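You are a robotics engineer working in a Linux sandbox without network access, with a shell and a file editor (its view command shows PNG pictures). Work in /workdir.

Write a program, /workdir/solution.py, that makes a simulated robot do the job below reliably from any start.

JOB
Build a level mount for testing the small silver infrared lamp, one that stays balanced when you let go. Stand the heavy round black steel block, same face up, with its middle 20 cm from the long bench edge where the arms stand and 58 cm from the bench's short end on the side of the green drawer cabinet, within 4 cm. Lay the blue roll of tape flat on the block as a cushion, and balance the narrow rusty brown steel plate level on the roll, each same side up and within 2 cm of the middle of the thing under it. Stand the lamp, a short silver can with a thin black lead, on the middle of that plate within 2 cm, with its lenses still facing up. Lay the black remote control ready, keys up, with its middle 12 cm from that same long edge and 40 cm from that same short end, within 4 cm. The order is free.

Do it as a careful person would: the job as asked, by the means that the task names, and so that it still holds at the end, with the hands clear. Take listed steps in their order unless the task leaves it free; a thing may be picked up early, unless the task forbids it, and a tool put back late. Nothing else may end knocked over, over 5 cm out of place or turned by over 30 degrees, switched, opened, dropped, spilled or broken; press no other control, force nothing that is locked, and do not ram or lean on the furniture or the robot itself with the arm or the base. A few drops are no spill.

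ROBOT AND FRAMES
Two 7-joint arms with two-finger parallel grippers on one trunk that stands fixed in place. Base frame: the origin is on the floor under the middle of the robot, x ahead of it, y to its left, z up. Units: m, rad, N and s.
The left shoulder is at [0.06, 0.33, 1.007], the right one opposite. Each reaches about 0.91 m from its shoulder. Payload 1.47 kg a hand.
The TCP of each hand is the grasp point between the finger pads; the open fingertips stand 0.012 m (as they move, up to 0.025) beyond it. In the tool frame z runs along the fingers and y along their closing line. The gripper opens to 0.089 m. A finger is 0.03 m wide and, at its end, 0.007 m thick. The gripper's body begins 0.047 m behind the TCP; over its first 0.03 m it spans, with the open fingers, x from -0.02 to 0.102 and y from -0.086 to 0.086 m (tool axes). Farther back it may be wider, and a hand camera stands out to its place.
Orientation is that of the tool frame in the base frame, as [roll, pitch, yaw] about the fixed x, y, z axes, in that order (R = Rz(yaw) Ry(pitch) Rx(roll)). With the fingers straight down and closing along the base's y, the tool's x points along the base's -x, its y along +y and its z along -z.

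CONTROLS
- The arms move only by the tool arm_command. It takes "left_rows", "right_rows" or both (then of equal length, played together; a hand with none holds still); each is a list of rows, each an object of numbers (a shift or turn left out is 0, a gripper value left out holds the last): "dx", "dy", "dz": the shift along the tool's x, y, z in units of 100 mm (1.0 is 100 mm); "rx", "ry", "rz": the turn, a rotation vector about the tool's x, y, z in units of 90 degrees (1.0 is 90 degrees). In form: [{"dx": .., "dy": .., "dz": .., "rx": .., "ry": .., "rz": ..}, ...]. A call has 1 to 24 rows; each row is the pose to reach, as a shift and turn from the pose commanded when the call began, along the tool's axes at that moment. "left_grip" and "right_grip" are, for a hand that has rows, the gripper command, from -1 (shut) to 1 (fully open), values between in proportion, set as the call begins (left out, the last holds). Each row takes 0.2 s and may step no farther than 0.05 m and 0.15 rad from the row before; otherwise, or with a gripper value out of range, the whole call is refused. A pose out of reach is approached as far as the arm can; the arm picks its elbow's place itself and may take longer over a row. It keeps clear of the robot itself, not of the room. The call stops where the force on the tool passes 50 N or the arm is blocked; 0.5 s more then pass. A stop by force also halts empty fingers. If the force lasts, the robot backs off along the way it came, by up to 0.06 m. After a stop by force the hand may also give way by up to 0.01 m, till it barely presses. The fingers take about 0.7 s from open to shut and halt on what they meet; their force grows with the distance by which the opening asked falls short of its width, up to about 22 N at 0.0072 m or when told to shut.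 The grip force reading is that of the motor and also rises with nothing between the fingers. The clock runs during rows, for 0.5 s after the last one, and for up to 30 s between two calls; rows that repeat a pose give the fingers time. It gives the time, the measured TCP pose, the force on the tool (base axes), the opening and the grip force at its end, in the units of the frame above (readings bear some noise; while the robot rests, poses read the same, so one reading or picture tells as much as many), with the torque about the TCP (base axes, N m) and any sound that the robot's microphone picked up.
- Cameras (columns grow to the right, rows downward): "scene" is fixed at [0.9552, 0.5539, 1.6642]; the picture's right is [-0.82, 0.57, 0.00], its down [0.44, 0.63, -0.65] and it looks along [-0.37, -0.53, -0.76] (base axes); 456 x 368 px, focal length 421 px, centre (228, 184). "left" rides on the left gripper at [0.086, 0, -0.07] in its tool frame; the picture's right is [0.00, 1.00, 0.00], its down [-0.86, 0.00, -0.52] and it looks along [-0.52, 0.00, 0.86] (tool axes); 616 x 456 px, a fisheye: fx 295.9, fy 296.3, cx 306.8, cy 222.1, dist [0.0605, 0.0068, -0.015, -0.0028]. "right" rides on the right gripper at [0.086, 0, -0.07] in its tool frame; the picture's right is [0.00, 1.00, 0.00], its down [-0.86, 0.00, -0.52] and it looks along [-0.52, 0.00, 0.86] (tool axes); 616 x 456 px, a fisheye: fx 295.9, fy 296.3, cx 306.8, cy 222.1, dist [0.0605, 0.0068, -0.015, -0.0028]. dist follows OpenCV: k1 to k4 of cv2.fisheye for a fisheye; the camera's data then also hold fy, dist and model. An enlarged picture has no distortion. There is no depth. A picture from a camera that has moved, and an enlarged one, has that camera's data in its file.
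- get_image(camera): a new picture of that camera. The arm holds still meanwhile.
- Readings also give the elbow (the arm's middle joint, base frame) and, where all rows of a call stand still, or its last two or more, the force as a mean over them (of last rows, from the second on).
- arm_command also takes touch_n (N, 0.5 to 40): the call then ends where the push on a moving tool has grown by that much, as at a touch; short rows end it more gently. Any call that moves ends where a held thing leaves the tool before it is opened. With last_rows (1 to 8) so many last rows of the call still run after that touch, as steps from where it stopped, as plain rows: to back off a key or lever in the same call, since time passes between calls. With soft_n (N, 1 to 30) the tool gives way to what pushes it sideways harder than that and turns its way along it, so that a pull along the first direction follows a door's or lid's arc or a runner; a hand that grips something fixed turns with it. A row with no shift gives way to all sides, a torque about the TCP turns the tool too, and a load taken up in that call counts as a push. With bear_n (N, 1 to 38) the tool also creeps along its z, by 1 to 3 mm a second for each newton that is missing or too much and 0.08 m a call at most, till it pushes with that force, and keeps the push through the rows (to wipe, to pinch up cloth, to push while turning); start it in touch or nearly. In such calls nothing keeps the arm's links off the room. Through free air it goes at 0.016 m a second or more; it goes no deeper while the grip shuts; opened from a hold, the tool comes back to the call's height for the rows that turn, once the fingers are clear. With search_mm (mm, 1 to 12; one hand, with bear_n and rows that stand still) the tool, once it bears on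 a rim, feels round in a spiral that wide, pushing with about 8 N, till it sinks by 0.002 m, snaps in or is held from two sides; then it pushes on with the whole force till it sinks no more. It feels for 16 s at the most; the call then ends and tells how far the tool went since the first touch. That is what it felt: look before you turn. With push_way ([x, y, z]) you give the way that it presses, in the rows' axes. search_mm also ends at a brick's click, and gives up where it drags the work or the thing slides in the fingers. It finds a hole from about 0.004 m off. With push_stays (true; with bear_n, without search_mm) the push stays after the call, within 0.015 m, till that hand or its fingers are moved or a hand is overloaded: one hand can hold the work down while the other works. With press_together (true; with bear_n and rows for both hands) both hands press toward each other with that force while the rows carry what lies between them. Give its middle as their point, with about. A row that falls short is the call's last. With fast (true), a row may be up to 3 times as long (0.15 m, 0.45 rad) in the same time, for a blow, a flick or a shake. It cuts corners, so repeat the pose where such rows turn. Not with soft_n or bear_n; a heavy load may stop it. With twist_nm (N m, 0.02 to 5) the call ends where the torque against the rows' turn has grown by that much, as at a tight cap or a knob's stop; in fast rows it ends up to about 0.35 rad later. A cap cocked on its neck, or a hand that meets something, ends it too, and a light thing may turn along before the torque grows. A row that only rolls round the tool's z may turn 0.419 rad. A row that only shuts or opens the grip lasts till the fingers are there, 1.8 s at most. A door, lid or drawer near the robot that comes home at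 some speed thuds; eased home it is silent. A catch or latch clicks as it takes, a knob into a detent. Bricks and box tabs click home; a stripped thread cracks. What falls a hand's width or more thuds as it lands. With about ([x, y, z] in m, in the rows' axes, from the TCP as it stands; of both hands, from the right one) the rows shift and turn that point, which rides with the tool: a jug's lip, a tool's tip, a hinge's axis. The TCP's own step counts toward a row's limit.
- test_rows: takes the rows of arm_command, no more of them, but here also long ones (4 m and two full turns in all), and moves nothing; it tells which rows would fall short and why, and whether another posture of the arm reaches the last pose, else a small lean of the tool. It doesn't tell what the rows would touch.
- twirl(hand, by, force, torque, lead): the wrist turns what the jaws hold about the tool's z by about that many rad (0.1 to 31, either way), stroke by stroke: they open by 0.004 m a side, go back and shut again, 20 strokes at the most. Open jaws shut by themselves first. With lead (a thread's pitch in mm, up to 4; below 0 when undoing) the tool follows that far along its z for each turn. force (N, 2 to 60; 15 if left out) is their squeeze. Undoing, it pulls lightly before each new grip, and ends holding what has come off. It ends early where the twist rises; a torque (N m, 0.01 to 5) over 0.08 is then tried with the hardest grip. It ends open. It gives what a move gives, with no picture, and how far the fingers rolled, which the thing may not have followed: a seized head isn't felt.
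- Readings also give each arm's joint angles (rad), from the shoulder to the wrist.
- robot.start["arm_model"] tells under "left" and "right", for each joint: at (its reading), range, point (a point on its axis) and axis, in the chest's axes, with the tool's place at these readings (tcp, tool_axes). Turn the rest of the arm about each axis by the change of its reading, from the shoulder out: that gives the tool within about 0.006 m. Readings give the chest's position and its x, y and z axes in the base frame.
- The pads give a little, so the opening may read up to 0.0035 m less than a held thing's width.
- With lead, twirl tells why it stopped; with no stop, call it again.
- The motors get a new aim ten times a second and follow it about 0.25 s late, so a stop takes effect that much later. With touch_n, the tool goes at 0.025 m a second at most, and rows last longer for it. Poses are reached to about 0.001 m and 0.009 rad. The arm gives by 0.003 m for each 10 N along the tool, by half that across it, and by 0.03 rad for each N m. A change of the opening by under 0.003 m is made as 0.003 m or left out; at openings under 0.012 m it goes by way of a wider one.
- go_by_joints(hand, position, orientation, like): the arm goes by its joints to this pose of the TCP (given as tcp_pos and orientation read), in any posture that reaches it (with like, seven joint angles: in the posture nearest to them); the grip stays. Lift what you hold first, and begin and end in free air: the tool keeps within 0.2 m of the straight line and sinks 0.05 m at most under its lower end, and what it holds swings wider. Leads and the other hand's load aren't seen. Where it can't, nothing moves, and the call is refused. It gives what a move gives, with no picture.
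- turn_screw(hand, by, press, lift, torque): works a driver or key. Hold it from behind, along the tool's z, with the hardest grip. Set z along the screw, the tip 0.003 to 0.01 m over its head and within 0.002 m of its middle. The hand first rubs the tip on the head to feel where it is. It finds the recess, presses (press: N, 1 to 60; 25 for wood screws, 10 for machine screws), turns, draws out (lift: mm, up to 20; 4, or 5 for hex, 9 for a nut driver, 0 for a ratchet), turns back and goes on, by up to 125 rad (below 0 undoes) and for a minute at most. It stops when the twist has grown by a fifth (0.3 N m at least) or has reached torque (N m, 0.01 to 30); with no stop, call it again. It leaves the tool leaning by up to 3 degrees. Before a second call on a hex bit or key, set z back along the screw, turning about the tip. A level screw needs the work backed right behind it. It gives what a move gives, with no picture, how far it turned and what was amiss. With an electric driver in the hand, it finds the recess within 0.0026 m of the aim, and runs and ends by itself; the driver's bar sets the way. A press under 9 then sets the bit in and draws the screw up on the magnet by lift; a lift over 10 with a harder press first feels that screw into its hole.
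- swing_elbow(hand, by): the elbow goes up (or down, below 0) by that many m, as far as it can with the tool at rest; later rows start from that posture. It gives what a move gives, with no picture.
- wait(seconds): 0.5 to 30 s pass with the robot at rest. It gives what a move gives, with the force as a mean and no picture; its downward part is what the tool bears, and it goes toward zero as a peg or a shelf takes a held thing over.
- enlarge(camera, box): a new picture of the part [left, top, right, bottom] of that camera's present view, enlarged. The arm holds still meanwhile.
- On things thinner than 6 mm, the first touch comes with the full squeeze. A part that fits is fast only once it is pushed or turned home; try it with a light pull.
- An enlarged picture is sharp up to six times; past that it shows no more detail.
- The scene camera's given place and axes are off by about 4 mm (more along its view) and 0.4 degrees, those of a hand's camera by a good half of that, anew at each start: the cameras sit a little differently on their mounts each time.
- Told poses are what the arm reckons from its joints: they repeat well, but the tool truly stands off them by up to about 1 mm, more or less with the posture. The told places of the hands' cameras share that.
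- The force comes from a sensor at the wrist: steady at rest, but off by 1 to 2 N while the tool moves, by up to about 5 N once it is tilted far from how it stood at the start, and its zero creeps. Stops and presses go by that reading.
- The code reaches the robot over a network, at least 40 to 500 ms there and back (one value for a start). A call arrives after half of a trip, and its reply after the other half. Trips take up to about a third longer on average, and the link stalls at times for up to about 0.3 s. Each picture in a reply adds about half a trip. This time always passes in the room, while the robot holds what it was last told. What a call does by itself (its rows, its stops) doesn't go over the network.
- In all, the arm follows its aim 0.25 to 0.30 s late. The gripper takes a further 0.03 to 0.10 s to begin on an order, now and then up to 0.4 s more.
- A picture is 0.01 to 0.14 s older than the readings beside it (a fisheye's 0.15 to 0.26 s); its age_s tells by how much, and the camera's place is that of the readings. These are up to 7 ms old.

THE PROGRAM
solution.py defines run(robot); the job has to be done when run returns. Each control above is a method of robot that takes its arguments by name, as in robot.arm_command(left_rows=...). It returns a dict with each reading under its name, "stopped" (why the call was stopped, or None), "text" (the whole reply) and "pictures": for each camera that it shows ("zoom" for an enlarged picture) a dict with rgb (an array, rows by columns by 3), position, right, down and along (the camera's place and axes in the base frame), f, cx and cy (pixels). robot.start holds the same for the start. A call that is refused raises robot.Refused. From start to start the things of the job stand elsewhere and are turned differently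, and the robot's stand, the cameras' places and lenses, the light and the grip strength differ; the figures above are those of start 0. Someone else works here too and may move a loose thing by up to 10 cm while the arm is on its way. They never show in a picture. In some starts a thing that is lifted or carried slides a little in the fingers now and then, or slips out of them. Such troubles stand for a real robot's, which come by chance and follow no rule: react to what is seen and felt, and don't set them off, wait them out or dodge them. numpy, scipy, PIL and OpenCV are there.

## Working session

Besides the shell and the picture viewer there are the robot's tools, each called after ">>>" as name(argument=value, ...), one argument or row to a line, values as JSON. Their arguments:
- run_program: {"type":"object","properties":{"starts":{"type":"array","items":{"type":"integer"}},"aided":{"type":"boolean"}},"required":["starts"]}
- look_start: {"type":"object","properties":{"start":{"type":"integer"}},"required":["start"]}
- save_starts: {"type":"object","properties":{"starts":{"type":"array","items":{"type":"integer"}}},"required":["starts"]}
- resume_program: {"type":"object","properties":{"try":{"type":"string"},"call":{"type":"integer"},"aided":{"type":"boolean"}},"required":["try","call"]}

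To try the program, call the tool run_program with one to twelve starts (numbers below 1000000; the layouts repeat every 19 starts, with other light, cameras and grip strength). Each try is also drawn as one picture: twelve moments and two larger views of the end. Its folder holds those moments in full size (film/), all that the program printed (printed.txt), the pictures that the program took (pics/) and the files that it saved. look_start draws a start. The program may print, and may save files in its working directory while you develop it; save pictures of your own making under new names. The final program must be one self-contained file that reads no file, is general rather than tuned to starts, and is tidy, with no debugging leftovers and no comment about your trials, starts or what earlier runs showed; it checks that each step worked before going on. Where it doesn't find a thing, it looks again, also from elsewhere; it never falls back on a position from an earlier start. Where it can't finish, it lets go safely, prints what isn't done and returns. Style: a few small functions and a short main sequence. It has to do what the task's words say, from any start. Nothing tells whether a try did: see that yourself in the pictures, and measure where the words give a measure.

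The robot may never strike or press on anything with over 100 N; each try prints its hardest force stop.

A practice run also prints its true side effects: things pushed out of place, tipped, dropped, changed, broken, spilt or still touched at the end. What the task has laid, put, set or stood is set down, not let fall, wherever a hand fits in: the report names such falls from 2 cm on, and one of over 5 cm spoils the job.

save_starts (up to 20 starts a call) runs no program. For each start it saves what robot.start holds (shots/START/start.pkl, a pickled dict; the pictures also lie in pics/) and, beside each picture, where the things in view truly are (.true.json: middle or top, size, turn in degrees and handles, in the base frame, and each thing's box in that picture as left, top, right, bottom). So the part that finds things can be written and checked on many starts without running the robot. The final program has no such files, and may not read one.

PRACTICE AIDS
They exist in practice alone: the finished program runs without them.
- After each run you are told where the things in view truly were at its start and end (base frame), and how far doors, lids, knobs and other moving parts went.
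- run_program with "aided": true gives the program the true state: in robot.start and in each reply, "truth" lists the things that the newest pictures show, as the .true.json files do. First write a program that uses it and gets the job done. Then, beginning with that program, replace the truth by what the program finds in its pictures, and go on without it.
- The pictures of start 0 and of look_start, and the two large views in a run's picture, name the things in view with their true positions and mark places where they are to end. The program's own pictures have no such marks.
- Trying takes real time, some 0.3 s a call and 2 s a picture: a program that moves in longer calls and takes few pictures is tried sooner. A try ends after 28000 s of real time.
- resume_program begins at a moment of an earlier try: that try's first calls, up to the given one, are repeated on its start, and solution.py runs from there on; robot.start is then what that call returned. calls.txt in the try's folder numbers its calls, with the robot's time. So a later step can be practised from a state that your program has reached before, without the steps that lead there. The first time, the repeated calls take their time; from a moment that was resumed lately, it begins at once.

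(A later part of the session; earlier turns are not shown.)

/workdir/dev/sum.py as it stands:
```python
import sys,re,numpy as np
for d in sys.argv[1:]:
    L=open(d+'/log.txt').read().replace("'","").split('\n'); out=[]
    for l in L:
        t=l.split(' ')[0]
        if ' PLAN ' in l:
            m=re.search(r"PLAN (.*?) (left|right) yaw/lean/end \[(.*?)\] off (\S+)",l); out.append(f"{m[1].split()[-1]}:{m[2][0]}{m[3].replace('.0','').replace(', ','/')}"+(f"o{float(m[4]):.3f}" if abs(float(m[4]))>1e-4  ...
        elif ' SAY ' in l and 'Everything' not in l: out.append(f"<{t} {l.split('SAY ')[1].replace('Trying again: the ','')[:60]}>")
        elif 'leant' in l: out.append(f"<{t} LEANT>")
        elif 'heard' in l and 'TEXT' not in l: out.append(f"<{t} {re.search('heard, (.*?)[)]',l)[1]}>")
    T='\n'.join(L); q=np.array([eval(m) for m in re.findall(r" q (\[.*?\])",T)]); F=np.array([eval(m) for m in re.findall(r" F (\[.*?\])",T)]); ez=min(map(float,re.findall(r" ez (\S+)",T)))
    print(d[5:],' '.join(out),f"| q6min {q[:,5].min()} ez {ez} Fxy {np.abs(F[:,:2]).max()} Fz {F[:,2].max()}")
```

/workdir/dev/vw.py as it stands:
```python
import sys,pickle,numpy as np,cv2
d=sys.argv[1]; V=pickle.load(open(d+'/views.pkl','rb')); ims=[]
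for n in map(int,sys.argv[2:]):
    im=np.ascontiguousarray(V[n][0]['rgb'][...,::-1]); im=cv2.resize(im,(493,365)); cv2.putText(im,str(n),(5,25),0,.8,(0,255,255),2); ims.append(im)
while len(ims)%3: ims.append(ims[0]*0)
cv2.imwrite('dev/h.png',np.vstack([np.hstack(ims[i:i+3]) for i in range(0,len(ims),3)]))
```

>>> run_program(
  starts=[42,33,30],
  aided=true,
)

```text
start 42: the program ran to its end; ended at 87 s after 41 calls; force stops 0; side effects: tape is still touched; picture: runs/026_start42/film.png
truly, at the start (base frame, m): round steel block middle [0.721, -0.172, 0.88], turned 161.0 degrees; test area top [0.56, -0.13, 0.86], turned -90.0 degrees; insulating tape middle [0.888, -0.07, 0.872], turned -154.0 degrees; rusty steel plate middle [0.525, -0.254, 0.863], turned -90.0 degrees; infrared lamp middle [0.668, 0.227, 0.895], turned -90.0 degrees; remote control middle [0.62, 0.088, 0.866], turned -177.0 degrees; camera stand middle [0.498, 0.194, 0.893], turned to -0.0 degrees (shut 0.0, open 70.0); pink power jack middle [0.436, 0.201, 0.866], turned -169.0 degrees; extension jack middle [0.486, 0.094, 0.866], turned 173.0 degrees; camera B2 video jack middle [0.437, 0.216, 0.867], turned -180.0 degrees; wing nut middle [0.525, 0.19, 0.873], turned to -0.0 degrees (shut 0.0, open 90.0); extension plug middle [0.531, 0.065, 0.865], turned -14.0 degrees; bullet camera middle [0.539, 0.235, 0.892], turned -104.0 degrees; black extension lead middle [0.547, 0.138, 0.863]; wing nut middle [0.546, 0.312, 0.91], turned to 0.0 degrees (shut 0.0, open 90.0); camera stand middle [0.516, 0.319, 0.891], turned to 4.6 degrees (shut 0.0, open 70.0)
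truly, at the end (base frame, m): round steel block middle [0.721, -0.172, 0.88], turned 161.0 degrees; insulating tape middle [0.891, -0.069, 0.921], turned -153.0 degrees; rusty steel plate middle [0.525, -0.254, 0.863], turned -90.0 degrees; infrared lamp middle [0.668, 0.227, 0.895], turned -90.0 degrees; remote control middle [0.62, 0.088, 0.866], turned -177.0 degrees; black video test lead middle [0.823, -0.132, 0.879]; tin lid middle [1.018, 0.027, 0.876], turned -90.0 degrees; round tin middle [1.018, 0.027, 0.869], turned -90.0 degrees; thin black lead middle [0.809, 0.087, 0.881]; wrapped cable hank middle [0.921, 0.125, 0.882], turned -90.0 degrees; plug-in adapter middle [0.753, 0.081, 0.879], turned -90.0 degrees; black power test lead middle [1.071, -0.132, 0.883]; dark green dish middle [0.972, 0.113, 0.866], turned -90.0 degrees; supply switch middle [1.031, -0.266, 0.908], turned to -12.0 degrees (shut -12.0, open 12.0); yellow test plug middle [0.9, -0.32, 0.938], turned -90.0 degrees; record button middle [0.815, -0.325, 0.911], slid to -0.0 (shut 0.0, open 0.002)
truly, parts that move: camera stand turns from 0 (shut) to 70 (open) degrees: -0 at the start, -0 to -0 on the way, -0 at the end; wing nut turns from 0 (shut) to 90 (open) degrees: -0 at the start, -0 to -0 on the way, -0 at the end; wing nut turns from 0 (shut) to 90 (open) degrees: 0 at the start, 0 to 0 on the way, 0 at the end; camera stand turns from 0 (shut) to 70 (open) degrees: 4.6 at the start, 4.6 to 4.6 on the way, 4.6 at the end; recorder switch turns from -12 (shut) to 12 (open) degrees: -12 at the start, -12 to -12 on the way, -12 at the end; erase button slides from 0 (shut) to 2 (open) mm: -0 at the start, -0 to -0 on the way, -0 at the end; snapshot button slides from 0 (shut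) to 2 (open) mm: -0 at the start, -0 to -0 on the way, -0 at the end; camera stand turns from 0 (shut) to 70 (open) degrees: -0 at the start, -0 to -0 on the way, -0 at the end
tilts [7, 5, 0, 0, 0]
Giving up a step: x

start 33: the program ran to its end; ended at 81 s after 37 calls; force stops 0; side effects: tape is still touched; tape doesn't lie flat; picture: runs/026_start33/film.png
truly, at the start (base frame, m): round steel block middle [0.842, -0.134, 0.88], turned -64.0 degrees; test area top [0.56, -0.08, 0.86], turned -90.0 degrees; insulating tape middle [0.7, -0.088, 0.874], turned 161.0 degrees; rusty steel plate middle [0.478, -0.187, 0.863], turned -90.0 degrees; infrared lamp middle [0.668, 0.277, 0.895], turned -90.0 degrees; remote control middle [0.747, 0.212, 0.866], turned -90.0 degrees; camera stand middle [0.498, 0.244, 0.893], turned to -0.0 degrees (shut 0.0, open 70.0); extension jack middle [0.486, 0.143, 0.866], turned 173.0 degrees; pink power jack middle [0.436, 0.251, 0.866], turned -169.0 degrees; camera B2 video jack middle [0.437, 0.265, 0.867], turned 180.0 degrees; black power lead middle [0.464, 0.256, 0.869]; black video lead middle [0.464, 0.262, 0.868]; extension plug middle [0.531, 0.115, 0.865], turned -14.0 degrees; wing nut middle [0.525, 0.239, 0.873], turned to -0.0 degrees (shut 0.0, open 90.0); black extension lead middle [0.547, 0.188, 0.863]; bullet camera middle [0.539, 0.285, 0.892], turned -104.0 degrees
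truly, at the end (base frame, m): round steel block middle [0.842, -0.134, 0.88], turned -64.0 degrees; test area top [0.56, -0.08, 0.86], turned -90.0 degrees; insulating tape middle [0.7, -0.089, 0.919], turned 156.0 degrees; rusty steel plate middle [0.478, -0.187, 0.863], turned -90.0 degrees; infrared lamp middle [0.668, 0.277, 0.895], turned -90.0 degrees; remote control middle [0.747, 0.212, 0.866], turned -90.0 degrees; black video test lead middle [0.808, -0.093, 0.877]; recorder switch middle [0.715, -0.243, 0.887], turned to -12.0 degrees (shut -12.0, open 12.0); erase button middle [0.743, -0.275, 0.911], slid to -0.0 (shut 0.0, open 0.002); snapshot button middle [0.779, -0.275, 0.911], slid to -0.0 (shut 0.0, open 0.002); record button middle [0.815, -0.275, 0.911], slid to -0.0 (shut 0.0, open 0.002); plug-in adapter middle [0.753, 0.131, 0.879], turned -90.0 degrees; small black plug middle [0.678, 0.146, 0.865], turned -163.0 degrees; black power lead middle [0.695, 0.151, 0.88]; thin black lead middle [0.809, 0.137, 0.881]; test recorder middle [0.805, -0.315, 0.962], turned 180.0 degrees
truly, parts that move: camera stand turns from 0 (shut) to 70 (open) degrees: -0 at the start, -0 to 4.6 on the way, -0 at the end; wing nut turns from 0 (shut) to 90 (open) degrees: -0 at the start, -0 to -0 on the way, 0 at the end; recorder switch turns from -12 (shut) to 12 (open) degrees: -12 at the start, -12 to -12 on the way, -12 at the end; erase button slides from 0 (shut) to 2 (open) mm: -0 at the start, -0 to -0 on the way, -0 at the end; snapshot button slides from 0 (shut) to 2 (open) mm: -0 at the start, -0 to -0 on the way, -0 at the end; record button slides from 0 (shut) to 2 (open) mm: -0 at the start, -0 to -0 on the way, -0 at the end; wing nut turns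 from 0 (shut) to 90 (open) degrees: -0 at the start, -0 to -0 on the way, -0 at the end; wing nut turns from 0 (shut) to 90 (open) degrees: 0 at the start, 0 to 0 on the way, 0 at the end
tilts [7, 10, 0, 0, 0]
Giving up a step: x

start 30: the program ran to its end; ended at 87 s after 38 calls; force stops 0; side effects: tape is still touched; picture: runs/026_start30/film.png
truly, at the start (base frame, m): round steel block middle [0.83, -0.165, 0.877], turned -24.0 degrees; test area top [0.56, -0.13, 0.86], turned -90.0 degrees; insulating tape middle [0.714, -0.144, 0.873], turned -114.0 degrees; rusty steel plate middle [0.474, -0.133, 0.863], turned -90.0 degrees; infrared lamp middle [0.668, 0.227, 0.895], turned -90.0 degrees; remote control middle [0.747, 0.162, 0.866], turned -90.0 degrees; camera stand middle [0.498, 0.194, 0.893], turned to -0.0 degrees (shut 0.0, open 70.0); pink power jack middle [0.436, 0.201, 0.866], turned -169.0 degrees; camera B2 video jack middle [0.437, 0.216, 0.867], turned -180.0 degrees; black power lead middle [0.464, 0.206, 0.869]; extension jack middle [0.486, 0.094, 0.866], turned 173.0 degrees; wing nut middle [0.525, 0.19, 0.873], turned to -0.0 degrees (shut 0.0, open 90.0); bullet camera middle [0.539, 0.235, 0.892], turned -104.0 degrees; extension plug middle [0.531, 0.065, 0.865], turned -14.0 degrees; black extension lead middle [0.547, 0.138, 0.863]; wing nut middle [0.546, 0.312, 0.91], turned to 0.0 degrees (shut 0.0, open 90.0)
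truly, at the end (base frame, m): round steel block middle [0.83, -0.165, 0.877], turned -24.0 degrees; test area top [0.56, -0.13, 0.86], turned -90.0 degrees; insulating tape middle [0.713, -0.144, 0.918], turned -113.0 degrees; rusty steel plate middle [0.474, -0.133, 0.863], turned -90.0 degrees; infrared lamp middle [0.668, 0.227, 0.895], turned -90.0 degrees; remote control middle [0.747, 0.162, 0.866], turned -90.0 degrees; black video test lead middle [0.801, -0.146, 0.874]; recorder switch middle [0.715, -0.293, 0.887], turned to -12.0 degrees (shut -12.0, open 12.0); erase button middle [0.743, -0.325, 0.911], slid to -0.0 (shut 0.0, open 0.002); snapshot button middle [0.779, -0.325, 0.911], slid to -0.0 (shut 0.0, open 0.002); record button middle [0.815, -0.325, 0.911], slid to -0.0 (shut 0.0, open 0.002); plug-in adapter middle [0.753, 0.081, 0.879], turned -90.0 degrees; test recorder middle [0.805, -0.365, 0.962], turned 180.0 degrees; black power lead middle [0.695, 0.101, 0.88]; small black plug middle [0.678, 0.096, 0.865], turned -162.0 degrees; yellow test plug middle [0.9, -0.32, 0.938], turned -90.0 degrees
truly, parts that move: camera stand turns from 0 (shut) to 70 (open) degrees: -0 at the start, -0 to -0 on the way, -0 at the end; wing nut turns from 0 (shut) to 90 (open) degrees: -0 at the start, -0 to -0 on the way, -0 at the end; wing nut turns from 0 (shut) to 90 (open) degrees: 0 at the start, 0 to 0 on the way, 0 at the end; recorder switch turns from -12 (shut) to 12 (open) degrees: -12 at the start, -12 to -12 on the way, -12 at the end; erase button slides from 0 (shut) to 2 (open) mm: -0 at the start, -0 to -0 on the way, -0 at the end; snapshot button slides from 0 (shut) to 2 (open) mm: -0 at the start, -0 to -0 on the way, -0 at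 the end; lamp bracket turns from 0 (shut) to 80 (open) degrees: 0 at the start, 0 to 0 on the way, 0 at the end; record button slides from 0 (shut) to 2 (open) mm: -0 at the start, -0 to -0 on the way, -0 at the end
tilts [0, 6, 0, 0, 0]
Giving up a step: x
```

```bash
cd /workdir && python3 - <<'E'
import cv2,glob,numpy as np
R=[[cv2.imread(f) for f in sorted(glob.glob(f'runs/026_start{s}/m?.png'))] for s in (42,33,30)]
cv2.imwrite('dev/h.png',np.vstack([np.hstack((r+[r[0]*0]*6)[:6]) for r in R if r]))
E
python3 dev/sum.py runs/026*
```

```text
026_start30 tape:r40/10/30 <86.5 Giving up a step: x> | q6min 0.5 ez 1.21 Fxy 0.8 Fz 0.5
026_start33 tape:l-40/30/-40 <80.3 Giving up a step: x> | q6min 0.5 ez 1.18 Fxy 1.0 Fz 0.3
026_start42 tape:r0/50/10 <86.5 Giving up a step: x> | q6min 0.4 ez 1.06 Fxy 0.6 Fz 2.8
```

View /workdir/dev/h.png

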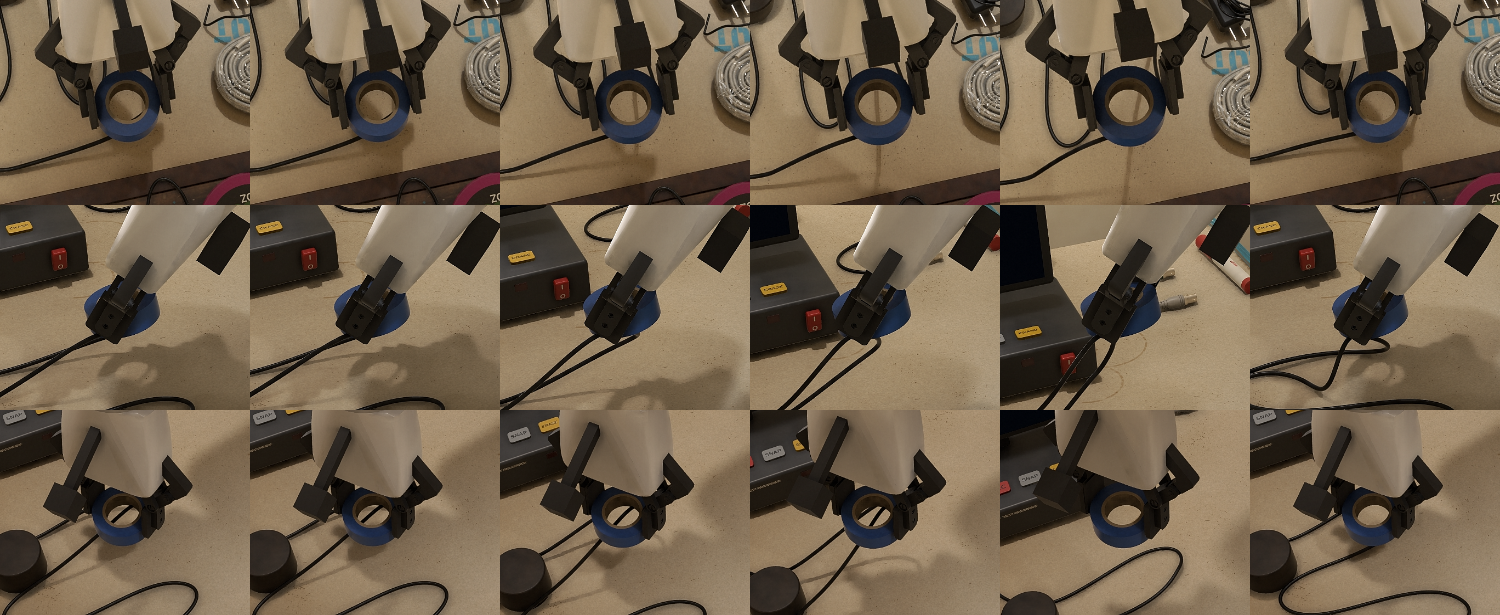

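```bash
cd /workdir && grep -E "match [0-9]+ (roll of tape|steel block) r (0.16|0.008|0.03|0.04) base 0.86 score 0.[5-9]|PLAN" runs/021_start33/log.txt | cut -c1-120 | sed -n 1,14p; python3 dev/vw.py runs/021_start33 15 17 19 20 21 22
```

```text
33.4 match 8 roll of tape r 0.16 base 0.86 score 0.83 ([0.7, -0.089], 0) ('err', [0.0, -1.0], 'z', 0.86, 'tilt', 9)
36.0 PLAN roll of tape right yaw/lean/end [70.0, 25.0, 30.0] off 0.0 lift 0.905 end [0.659, -0.089] cpu 0.3
41.2 match 10 roll of tape r 0.04 base 0.86 score 0.85 ([0.699, -0.091], 0) ('err', [-1.0, -3.0], 'z', 0.86, 'tilt', 9)
46.2 match 11 roll of tape r 0.04 base 0.86 score 0.76 ([0.698, -0.093], 0) ('err', [-2.0, -5.0], 'z', 0.86, 'tilt', 9)
66.1 match 12 steel block r 0.008 base 0.86 score 0.78 ([0.842, -0.133], 0) ('err', [0.0, 1.0], 'z', 0.859, 'tilt', 7)
68.5 PLAN steel block right yaw/lean/end [20.0, 40.0, 20.0] off 0.0 lift 0.905 end [0.626, 0.029] cpu 0.1
74.1 match 14 steel block r 0.04 base 0.86 score 0.76 ([0.841, -0.134], 0) ('err', [-1.0, -0.0], 'z', 0.859, 'tilt', 7)
78.4 match 15 steel block r 0.04 base 0.86 score 0.75 ([0.841, -0.135], 0) ('err', [-1.0, -1.0], 'z', 0.859, 'tilt', 7)
99.8 match 16 steel block r 0.008 base 0.86 score 0.86 ([0.626, 0.03], 0) ('err', [-1.0, -0.0], 'z', 0.86, 'tilt', 0)
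101.5 match 17 roll of tape r 0.16 base 0.86 score 0.84 ([0.667, -0.073], 0) ('err', [-2.0, -0.0], 'z', 0.859, 'tilt', 5
101.5 PLAN roll of tape right yaw/lean/end [40.0, 15.0, 40.0] off 0.0 lift 0.909 end [0.626, 0.03] cpu 0.4
106.2 match 18 roll of tape r 0.04 base 0.86 score 0.84 ([0.666, -0.075], 0) ('err', [-3.0, -2.0], 'z', 0.859, 'tilt', 5
110.5 match 19 roll of tape r 0.04 base 0.86 score 0.8 ([0.664, -0.078], 0) ('err', [-5.0, -5.0], 'z', 0.859, 'tilt', 5)
116.1 match 20 steel block r 0.03 base 0.86 score 0.85 ([0.626, 0.031], 0) ('err', [-1.0, 1.0], 'z', 0.86, 'tilt', 0)
```

View /workdir/dev/h.png

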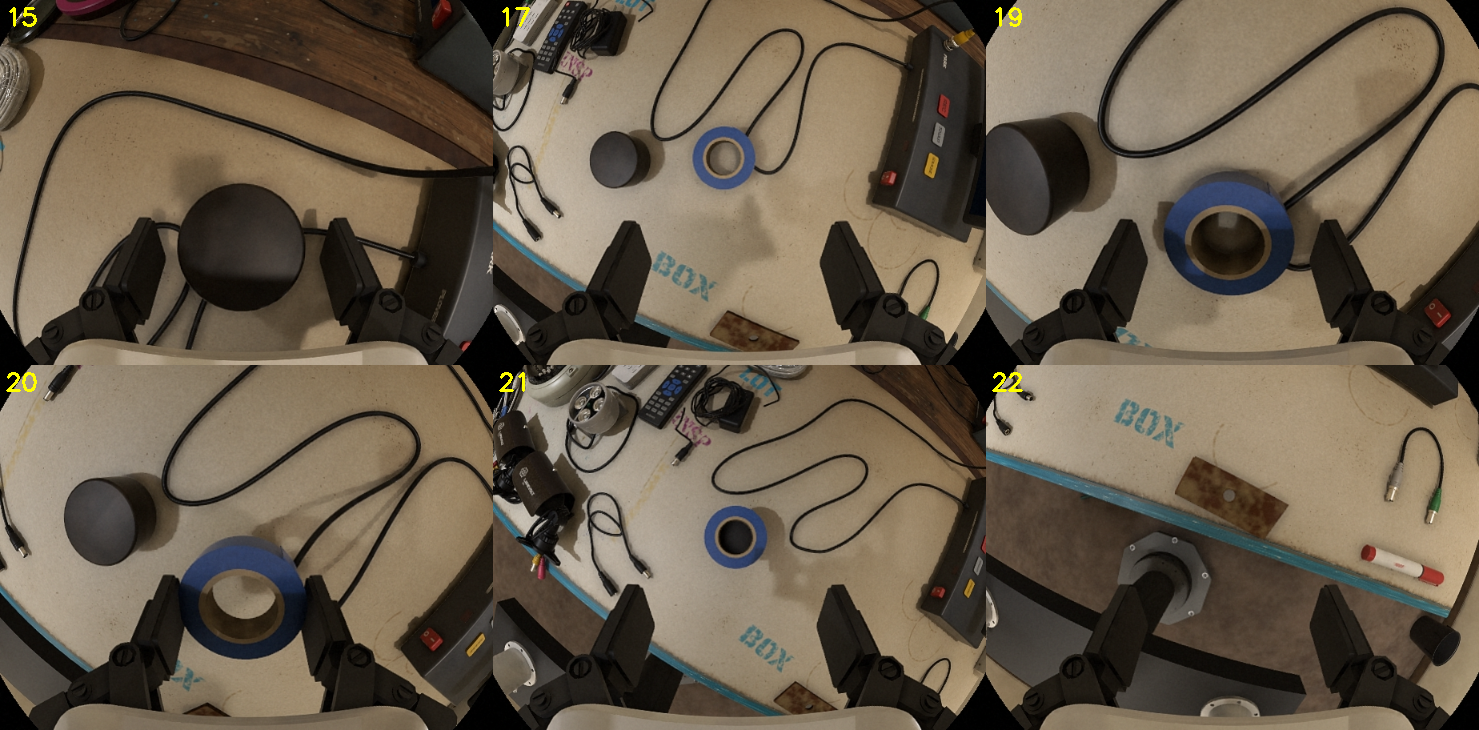

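```bash
cd /workdir && cat build.sh && wc -l src/* && cat src/a_head.py src/b_things.py src/c_vision.py
```

```text
#!/bin/bash
cd /workdir; cat src/[a-z]_*.py > solution.py; cp solution.py dev/sol.py
[ "$1" = dev ] && cat dev/tail.py >> solution.py
[ -n "$2" ] && { echo "CHAOS=$2"; cat dev/chaos.py; } >> solution.py
python3 -c "import ast;ast.parse(open('/workdir/solution.py').read())"; wc -l solution.py
   53 src/a_head.py
   39 src/b_things.py
   81 src/c_vision.py
   70 src/d_bench.py
  197 src/e_arm.py
  106 src/f_plan.py
  369 src/g_job.py
  915 total
"""Builds a level mount (block, tape, plate), stands the lamp on it and lays the remote ready.

Things are found by fitting their outlines in the hand cameras' pictures. Each one is gripped
from above, carried low, set down by touch and then looked at again.
"""
from collections import namedtuple
from itertools import product

import cv2
import numpy as np
from scipy.spatial import KDTree
from scipy.spatial.transform import Rotation

BENCH_Z = 0.86            # height of the bench top
TRIM = 0.017              # width of the teal strip along the bench's long edge
BLOCK_SPOT = (0.20, 0.58)     # from the long edge, from the short end
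REMOTE_SPOT = (0.12, 0.40)
TRAVEL_Z = BENCH_Z + 0.15    # the TCP height at which an empty hand clears the things on the bench
OPEN = 0.089              # widest opening of the gripper
CAMERA = np.array([0.086, 0.0, -0.07])    # the hand camera in the tool frame
UP = np.array([0.0, 0.0, 1.0])

Pose = namedtuple("Pose", "xy yaw base")   # a thing's middle, long axis and the height of its foot


class Trouble(Exception):
    """Something didn't work out, but may at another attempt."""


class BadGrip(Trouble):
    """This way of taking a thing doesn't fit."""


class Slip(Trouble):
    """The thing has left the fingers."""


class GaveUp(Exception):
    """No attempt is left."""


def heading(yaw):
    return np.array([np.cos(yaw), np.sin(yaw)])


def wrap(angle, period=2 * np.pi):
    return (angle + period / 2) % period - period / 2


def distance(a, b):
    return float(np.linalg.norm(np.subtract(a[:2], b[:2])))


# ---------------------------------------------------------------- the things

def circle(radius, count, middle=(0.0, 0.0), sign=1.0):
    """Outline points as rows of x, y and the outward normal (inward with sign -1)."""
    normals = heading(np.arange(count) * 2 * np.pi / count).T
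    return np.hstack([np.add(middle, radius * normals), sign * normals])


def rectangle(length, width):
    sides = [(t * length, s * width / 2, 0, s) for s in (-1, 1) for t in np.linspace(-0.45, 0.45, 16)]
    ends = [(s * length / 2, t * width, s, 0) for s in (-1, 1) for t in np.linspace(-0.38, 0.38, 8)]
    return np.array(sides + ends)


# length, width, height: its size; the width is what the fingers span
# period:  the turn after which it looks the same (0 for a round thing)
# walls, marks: outline points of its silhouette, and of what is seen on its top face
# tone:    weights of lightness and blueness under which it stands out at those points
# colour, patch: a test of lightness and blueness, and the ring (radii, share) that has to pass it
# sure:    the fit that counts as having found it
# tips:    how high above its foot the fingertips take it
Thing = namedtuple("Thing", "name length width height period walls marks tone colour patch sure tips")
NONE = np.zeros((0, 4))
LENSES = [circle(0.0088, 12, middle) for middle in product((-0.0113, 0.0113), repeat=2)]

BLOCK = Thing("steel block", 0.058, 0.058, 0.034, 0, circle(0.0292, 48), NONE, (-1, 0),
              lambda light, blue: (light < -0.6) & (abs(blue - 0.15) < 0.55), (0, 0.024, 0.85), 0.5, 0.009)
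TAPE = Thing("roll of tape", 0.062, 0.062, 0.019, 0, circle(0.031, 48), NONE, (0, 1),
             lambda light, blue: blue > 0.55, (0.022, 0.029, 0.6), 0.55, 0.006)
PLATE = Thing("steel plate", 0.103, 0.0425, 0.006, np.pi, rectangle(0.103, 0.0425), NONE, (-0.6, -0.8),
              lambda light, blue: (light < -0.3) & (blue < -0.3), (0.008, 0.019, 0.6), 0.55, 0.0)
REMOTE = Thing("remote control", 0.111, 0.039, 0.013, np.pi, rectangle(0.111, 0.0385), NONE, (-1, 0),
               lambda light, blue: blue > 0.55, (0, 0.013, 0.35), 0.55, 0.001)
LAMP = Thing("infrared lamp", 0.061, 0.061, 0.055, np.pi / 2, NONE,
             np.vstack(LENSES + [circle(0.026, 24, sign=-1.0)]), (1, 0),
             lambda light, blue: cv2.morphologyEx(light, cv2.MORPH_GRADIENT, np.ones((9, 9))) > 0.5,
             (0, 0.024, 0.6), 0.47, 0.025)


# ---------------------------------------------------------------- seeing

def project(picture, points):
    """Pixel places of points of the base frame."""
    rays = points - picture["position"]
    x, y, z = (rays @ picture[axis] for axis in ("right", "down", "along"))
    off_axis = np.hypot(x, y) + 1e-9
    angle = np.minimum(np.arctan2(off_axis, z), 1.35)
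    if "dist" in picture:
        radius = angle * np.polyval([*picture["dist"][::-1], 1.0], angle ** 2)
    else:
        radius = np.tan(angle)
    return np.stack([picture["cx"] + picture["f"] * radius * x / off_axis,
                     picture["cy"] + picture.get("fy", picture["f"]) * radius * y / off_axis], -1)


class View:
    """A picture as lightness, blueness and greenness, each relative to the pale sheet on the bench."""

    def __init__(self, picture, hand_parts=()):
        self.picture = picture
        rgb = cv2.GaussianBlur(picture["rgb"].astype(np.float32), (0, 0), 0.6) + 6.0
        grey = rgb.mean(2)
        rgb /= np.median(rgb[grey >= np.percentile(grey, 70)], 0)
        seen = np.ones(grey.shape, np.float32)
        for part in hand_parts:
            cv2.fillConvexPoly(seen, cv2.convexHull(project(picture, part).astype(np.int32)), 0)
        self.layers = np.dstack([np.log(rgb.mean(2)), np.log(rgb[..., 2] / rgb[..., 0]),
                                 np.log(rgb[..., 1] / rgb[..., 0]), cv2.erode(seen, np.ones((9, 9)))])

    def at(self, xy, z):
        """Lightness, blueness, greenness and visibility at a grid of places on a level plane."""
        pixels = project(self.picture, np.dstack([xy, np.full(xy.shape[:2], z)])).astype(np.float32)
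        light, blue, green, seen = cv2.split(cv2.remap(self.layers, pixels, None, cv2.INTER_LINEAR))
        return light, blue, green, seen > 0.99


def grid(middle, half, step):
    """A square of places; rows run along x and columns along y."""
    ticks = np.arange(-round(half / step), round(half / step) + 1) * step
    return np.dstack(np.meshgrid(middle[0] + ticks, middle[1] + ticks, indexing="ij"))


def outline_fit(thing, slope, corner, camera, top, places, yaw):
    """How well the thing's outline follows the edges of a top view (1 mm a pixel), at each place."""
    outline = np.vstack([thing.walls, thing.marks])
    turn = np.array([heading(yaw), heading(yaw + np.pi / 2)])
    points, normals = places[:, None] + outline[:, :2] @ turn, outline[:, 2:] @ turn
    to_camera = camera[:2] - points
    facing = ((to_camera * normals).sum(-1) > 0) & (np.arange(len(outline)) < len(thing.walls))
    points += facing[..., None] * to_camera * thing.height / (camera[2] - top + thing.height)
    cells = np.clip(np.rint((points - corner) * 1000).astype(int), 0, len(slope) - 1)
    return -(slope[cells[..., 0], cells[..., 1]] * normals).sum(-1).mean(1)


def match(thing, view, near, radius, base):
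    """The score (up to 1) and the pose of the best fit within radius of near."""
    top = base + thing.height
    xy = grid(near, radius + 0.09, 0.001)
    light, blue, _, seen = view.at(xy, top)
    inner, outer, share = thing.patch
    ring = np.linalg.norm(grid((0, 0), outer, 0.001), axis=2)
    ring = ((ring >= inner) & (ring <= outer)).astype(np.float32)
    likely = cv2.filter2D((thing.colour(light, blue) & seen).astype(np.float32), -1, ring / ring.sum())
    places = xy[::2, ::2][((likely > share) & (np.linalg.norm(xy - near, axis=2) < radius))[::2, ::2]]
    if not len(places):
        return 0.0, None
    tone = cv2.GaussianBlur(thing.tone[0] * light + thing.tone[1] * blue, (0, 0), 1.2)
    slope = np.dstack(np.gradient(tone)) * cv2.erode(seen.astype(np.uint8), np.ones((7, 7)))[..., None]
    slope /= np.linalg.norm(slope, axis=2, keepdims=True) + 0.04

    def best(places, yaws):
        fits = [outline_fit(thing, slope, xy[0, 0], view.picture["position"], top, places, yaw) for yaw in yaws]
        i, k = np.unravel_index(np.argmax(fits), np.shape(fits))
        return float(fits[i][k]), Pose(places[k], yaws[i], base)

    _, rough = best(places, np.arange(0, thing.period or 0.01, np.radians(5)))
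    return best(grid(rough.xy, 0.003, 0.0005).reshape(-1, 2),
                rough.yaw + np.radians(np.arange(-4, 4.1, 0.5) if thing.period else [0.0]))
```

```bash
cd /workdir && cat src/d_bench.py src/e_arm.py
```

```text
def camera_offset(picture, tcp, axes):
    """How far to the side of its given place a hand camera sits, from the symmetry of the open fingers."""
    y, z = np.meshgrid(np.arange(-0.1, 0.1001, 0.0005), np.arange(-0.03, 0.012, 0.001))
    pixels = project(picture, tcp + np.dstack([0 * y, y, z]) @ axes.T).astype(np.float32)
    light = cv2.remap(View(picture).layers[..., 0], pixels, None, cv2.INTER_LINEAR)
    edges = np.tanh(np.gradient(cv2.GaussianBlur(light, (0, 0), 1.0), axis=1) / 0.15)
    shifts = np.arange(-50, 51)
    mirrored = [-(edges * np.roll(edges[:, ::-1], shift, axis=1)).sum() for shift in shifts]
    return -shifts[np.argmax(mirrored)] * 0.00025


class Bench:
    """The bench's corner, with unit vectors away from the long edge and along it from the short end."""

    def __init__(self, corner, inward):
        self.corner, self.inward, self.along = corner, inward, np.array([-inward[1], inward[0]])

    def spot(self, from_edge, from_end):
        return self.corner + from_edge * self.inward + from_end * self.along

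    def measure(self, xy):
        return (xy - self.corner) @ self.inward, (xy - self.corner) @ self.along


def trim_points(view):
    """Places where the teal strip along the bench's edge meets the pale sheet, and which way the sheet lies."""
    xy = grid((0.45, 0.0), 1.0, 0.003)
    light, blue, green, seen = view.at(xy, BENCH_Z)
    teal = seen & (green > 0.3) & (blue > 0.45) & (blue < 1.1 + green * 0.6)
    sheet = seen & (light > -0.75) & (abs(green) < 0.15) & (abs(blue) < 0.4)
    kernel = np.ones((5, 5), np.uint8)
    border = cv2.dilate(teal.astype(np.uint8), kernel) & cv2.dilate(sheet.astype(np.uint8), kernel)
    return xy[border > 0]


def fit_long_edge(views):
    """The long edge, with the corner put at the farthest point of it that is seen to the right."""
    points = np.vstack([trim_points(view) for view in views])
    bins = np.arange(0.1, 0.9, 0.004)
    angles = np.radians(np.arange(-80, 80, 0.5))
    votes = cv2.blur(np.float32([np.histogram(points @ heading(a), bins)[0] for a in angles]), (3, 1))
    i, k = np.unravel_index(votes.argmax(), votes.shape)
    inward, reach = heading(angles[i]), bins[k] + 0.002
    for _ in range(3):
        near = points[abs(points @ inward - reach) < 0.012]
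        if len(near) < 150:
            return None
        normal = np.linalg.eigh(np.cov(near.T))[1][:, 0]
        inward = normal * np.sign(normal @ inward)
        reach = near.mean(0) @ inward
    bench = Bench((reach - TRIM) * inward, inward)
    return Bench(bench.spot(0, np.sort(bench.measure(near)[1])[10]), inward)


def fit_short_end(view, bench):
    """The bench with its corner where the sheet gives way to the floor, or None if the view doesn't show that."""
    along = np.arange(-0.25, 0.25, 0.002)
    across = np.arange(0.025, 0.2, 0.003)
    light, _, _, seen = view.at(bench.spot(across[:, None, None], along[:, None]), BENCH_Z)
    sharp = np.roll(light, -3, 1) - np.roll(light, 3, 1)
    wide = cv2.blur(light, (21, 1))
    step = np.minimum(sharp, np.roll(wide, -12, 1) - np.roll(wide, 12, 1)).clip(0, 0.5)
    score = (step * cv2.erode(seen.astype(np.uint8), np.ones((1, 9)))).mean(0)
    score[:23] = score[-23:] = 0
    if score.max() < 0.2:
        return None
    end = along[np.nonzero(score > 0.9 * score.max())[0]]
    return Bench(bench.spot(0, end[end < end[0] + 0.012].mean()), bench.inward)


# ---------------------------------------------------------------- the arms

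Tool = namedtuple("Tool", "tcp yaw lean")   # the fingers close level; the camera is on the side of yaw


def tool_axes(yaw, lean):
    """Fingers down, then leaned toward yaw about their closing line."""
    return Rotation.from_euler("ZY", [yaw, -lean]).as_matrix() @ np.diag([1.0, -1.0, -1.0])


def raised(tool, by):
    return tool._replace(tcp=tool.tcp + by * UP)


def fingertip(opening):
    """How far the fingertips stand beyond the TCP; their links swing forward as they shut."""
    return np.sqrt(0.055 ** 2 - (opening / 2 - 0.009) ** 2) - 0.030


def hand_parts(opening):
    """Boxes of points in the tool frame: fingers, knuckles, body, the box behind it and the camera."""
    half, tip = opening / 2, fingertip(opening)
    boxes = [((-0.015, 0.015), (side * half, side * (half + 0.012)), (tip - 0.045, tip)) for side in (-1, 1)]
    boxes += [((-0.012, 0.012), (side * half, side * (half + 0.041)), (-0.07, tip - 0.045)) for side in (-1, 1)]
    boxes += [((-0.03, 0.03), (-0.06, 0.06), (-0.15, -0.047)), ((-0.06, -0.03), (-0.03, 0.03), (-0.11, -0.078)),
              ((0.07, 0.105), (-0.02, 0.02), (-0.095, -0.06))]
    return [np.array(list(product(*(np.linspace(*span, 4) for span in box)))) for box in boxes]


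def gripping(thing, xy, base, yaw, lean, offset=0.0):
    """The tool's pose with its pads on the thing's sides, offset from the middle along yaw."""
    tip = fingertip(thing.width)
    tcp = xy + (offset - (tip - 0.012) * np.sin(lean)) * heading(yaw)
    return Tool(np.append(tcp, base + thing.tips + tip * np.cos(lean) + 0.015 * np.sin(lean)), yaw, lean)


class Arm:
    def __init__(self, robot, side):
        self.robot, self.side, self.reading, self.shut = robot, side, robot.start, False
        self.shoulder = np.array([0.06, 0.33 if side == "left" else -0.33, 1.007])
        outward = 0.5 * np.sign(self.shoulder[1])
        self.rest = Tool(self.shoulder + np.append(0.3 * heading(outward), 0.17), outward, 0.2)
        self.camera_offset = camera_offset(robot.start["pictures"][side], self.tcp, self.axes)

    @property
    def tcp(self):
        return np.array(self.reading[self.side + "_tcp_pos"])

    @property
    def axes(self):
        return Rotation.from_euler("xyz", self.reading[self.side + "_orientation"]).as_matrix()

    @property
    def opening(self):
        return self.reading[self.side + "_grip_width"]

    @property
    def parked(self):
        return np.linalg.norm(self.tcp - self.rest.tcp) < 0.02

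    @property
    def twisted(self):
        """Whether the upper arm has wound up or the wrist has flipped over, which costs reach."""
        joints = self.reading[self.side + "_joint angles"]
        return abs(joints[2]) > 1.2 or joints[5] < 0

    @property
    def tool(self):
        axes = self.axes
        yaw = self.unwound(np.arctan2(axes[0, 1], -axes[1, 1]), self.tcp)
        return Tool(self.tcp, yaw, np.arcsin(axes[2, 0]))

    def bearing(self, xy):
        return np.arctan2(xy[1] - self.shoulder[1], xy[0] - self.shoulder[0])

    def unwound(self, yaw, xy):
        return self.bearing(xy) + wrap(yaw - self.bearing(xy))

    def stretch(self, tool):
        """From the shoulder to the wrist joint, which is 0.247 m behind the TCP and 0.076 m off its axis."""
        fingers = np.append(np.sin(tool.lean) * heading(tool.yaw), -np.cos(tool.lean))
        to_wrist = tool.tcp - 0.247 * fingers - self.shoulder
        return np.hypot(to_wrist @ fingers, np.linalg.norm(np.cross(to_wrist, fingers)) - 0.076)

    def forearm(self, tool):
        """Places on the bench that lie under the wrist and the forearm."""
        wrist = tool.tcp[:2] - 0.247 * np.sin(tool.lean) * heading(tool.yaw)
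        return wrist - np.outer((0, 0.08, 0.16), heading(self.bearing(wrist)))

    def reaches(self, *tools):
        return all(0.17 < self.stretch(tool) < 0.637 and abs(tool.yaw - self.bearing(tool.tcp)) < 2.1 for tool in tools)

    def command(self, rows, **options):
        try:
            self.reading = self.robot.arm_command(**{self.side + "_rows": rows}, **options)
        except self.robot.Refused as refusal:
            raise Trouble(f"a move was refused ({refusal})") from refusal
        return self.reading["stopped"]

    def move(self, goal, speed=0.2, **options):
        """Goes straight to the goal; returns why it stopped short, or None."""
        while True:
            start, axes = self.tool, self.axes
            turn = np.hypot(goal.yaw - start.yaw, goal.lean - start.lean)
            count = int(max(np.linalg.norm(goal.tcp - start.tcp) / (0.2 * speed), turn / min(0.12, speed))) + 1
            rows = []
            for share in np.arange(1, min(count, 24) + 1) / count:
                tcp, yaw, lean = (a + share * (b - a) for a, b in zip(start, goal))
                rotation = Rotation.from_matrix(axes.T @ tool_axes(yaw, lean)).as_rotvec()
                step = np.append((tcp - start.tcp) @ axes / 0.1, rotation / (np.pi / 2))
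                rows.append(dict(zip(("dx", "dy", "dz", "rx", "ry", "rz"), step.tolist())))
            stopped = self.command(rows, **options)
            if stopped or count <= 24:
                return stopped
            if np.linalg.norm(self.tcp - start.tcp) + abs(self.tool.yaw - start.yaw) < 0.005:
                return "the arm gets no farther"

    def go(self, goal, speed=0.2):
        """A move through free air that has to arrive."""
        stopped = self.move(goal, speed)
        if not stopped and np.linalg.norm(self.tcp - goal.tcp) > 0.003:
            stopped = self.move(goal, speed)
        if stopped or np.linalg.norm(self.tcp - goal.tcp) > 0.02:
            raise Trouble(f"the {self.side} arm didn't arrive ({stopped or 'out of reach'})")

    def within_reach(self, tool):
        """The pose, drawn toward the shoulder as far as it must be."""
        while self.stretch(tool) > 0.63:
            tool = tool._replace(tcp=tool.tcp - np.append(0.004 * heading(self.bearing(tool.tcp)), 0))
        return tool

    def rise(self, z):
        """Straight up to that height, as far as the arm reaches."""
        if self.tcp[2] < z - 0.005:
            tool = self.tool
            self.move(self.within_reach(raised(tool, z - tool.tcp[2])), 0.12)

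    def travel(self, goal):
        """Up, across and down, over whatever stands on the bench."""
        self.rise(TRAVEL_Z)
        for lean in (0.6, 1.0, 1.4):
            if self.twisted:
                self.move(Tool(self.shoulder + (0.45, 0.0, 0.2), 0.0, lean))
                self.unfold()
        if goal.tcp[2] < TRAVEL_Z - 0.005:
            self.go(self.within_reach(raised(goal, TRAVEL_Z - goal.tcp[2])))
        self.go(goal)

    def set_opening(self, opening):
        self.command([{}] * 3, **{self.side + "_grip": float(np.clip(2 * opening / OPEN - 1, -1, 1))})
        self.shut = opening == 0

    def spans(self, thing):
        return -0.005 < self.opening - thing.width < 0.004

    def holds(self, thing):
        return self.shut and self.spans(thing)

    def let_go(self):
        """Lowers whatever the fingers still hold till it is borne, and opens them."""
        if self.shut:
            self.set_opening(0)      # empty fingers take a moment to meet
        if self.shut and self.opening > 0.005:
            self.move(raised(self.tool, BENCH_Z - self.tcp[2]), 0.02, touch_n=3)
            self.set_opening(self.opening + 0.02)

    def park(self):
        self.let_go()
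        if not self.parked:
            self.travel(self.rest)

    def unfold(self):
        """Takes up the posture with the elbow up and the hand camera facing outward."""
        angles = Rotation.from_matrix(tool_axes(self.rest.yaw, self.rest.lean)).as_euler("xyz")
        try:
            self.reading = self.robot.go_by_joints(
                hand=self.side, position=self.rest.tcp.tolist(), orientation=angles.tolist(),
                like=[0.0, -0.7, 0.0, 2.1, 0.0, 1.6, 0.0])
        except self.robot.Refused:
            self.go(self.rest)

    def view(self):
        picture = dict(self.robot.get_image(camera=self.side)["pictures"][self.side])
        picture["position"] = picture["position"] + self.camera_offset * self.axes[:, 1]
        return View(picture, [self.tcp + part @ self.axes.T for part in hand_parts(self.opening)[:4]])

    def look_down(self, xy, z):
        """A view from straight above that place, with the camera at height z."""
        yaw = self.bearing(xy)
        lean = np.interp(distance(xy, self.shoulder), (0.35, 0.55, 0.78, 0.88), (0.25, 0.5, 0.55, 0.8))
        if self.opening < OPEN - 0.005:
            self.rise(TRAVEL_Z)
            self.set_opening(OPEN)
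        self.travel(self.within_reach(Tool(np.append(xy, z) - tool_axes(yaw, lean) @ CAMERA, yaw, lean)))
        return self.view()
```

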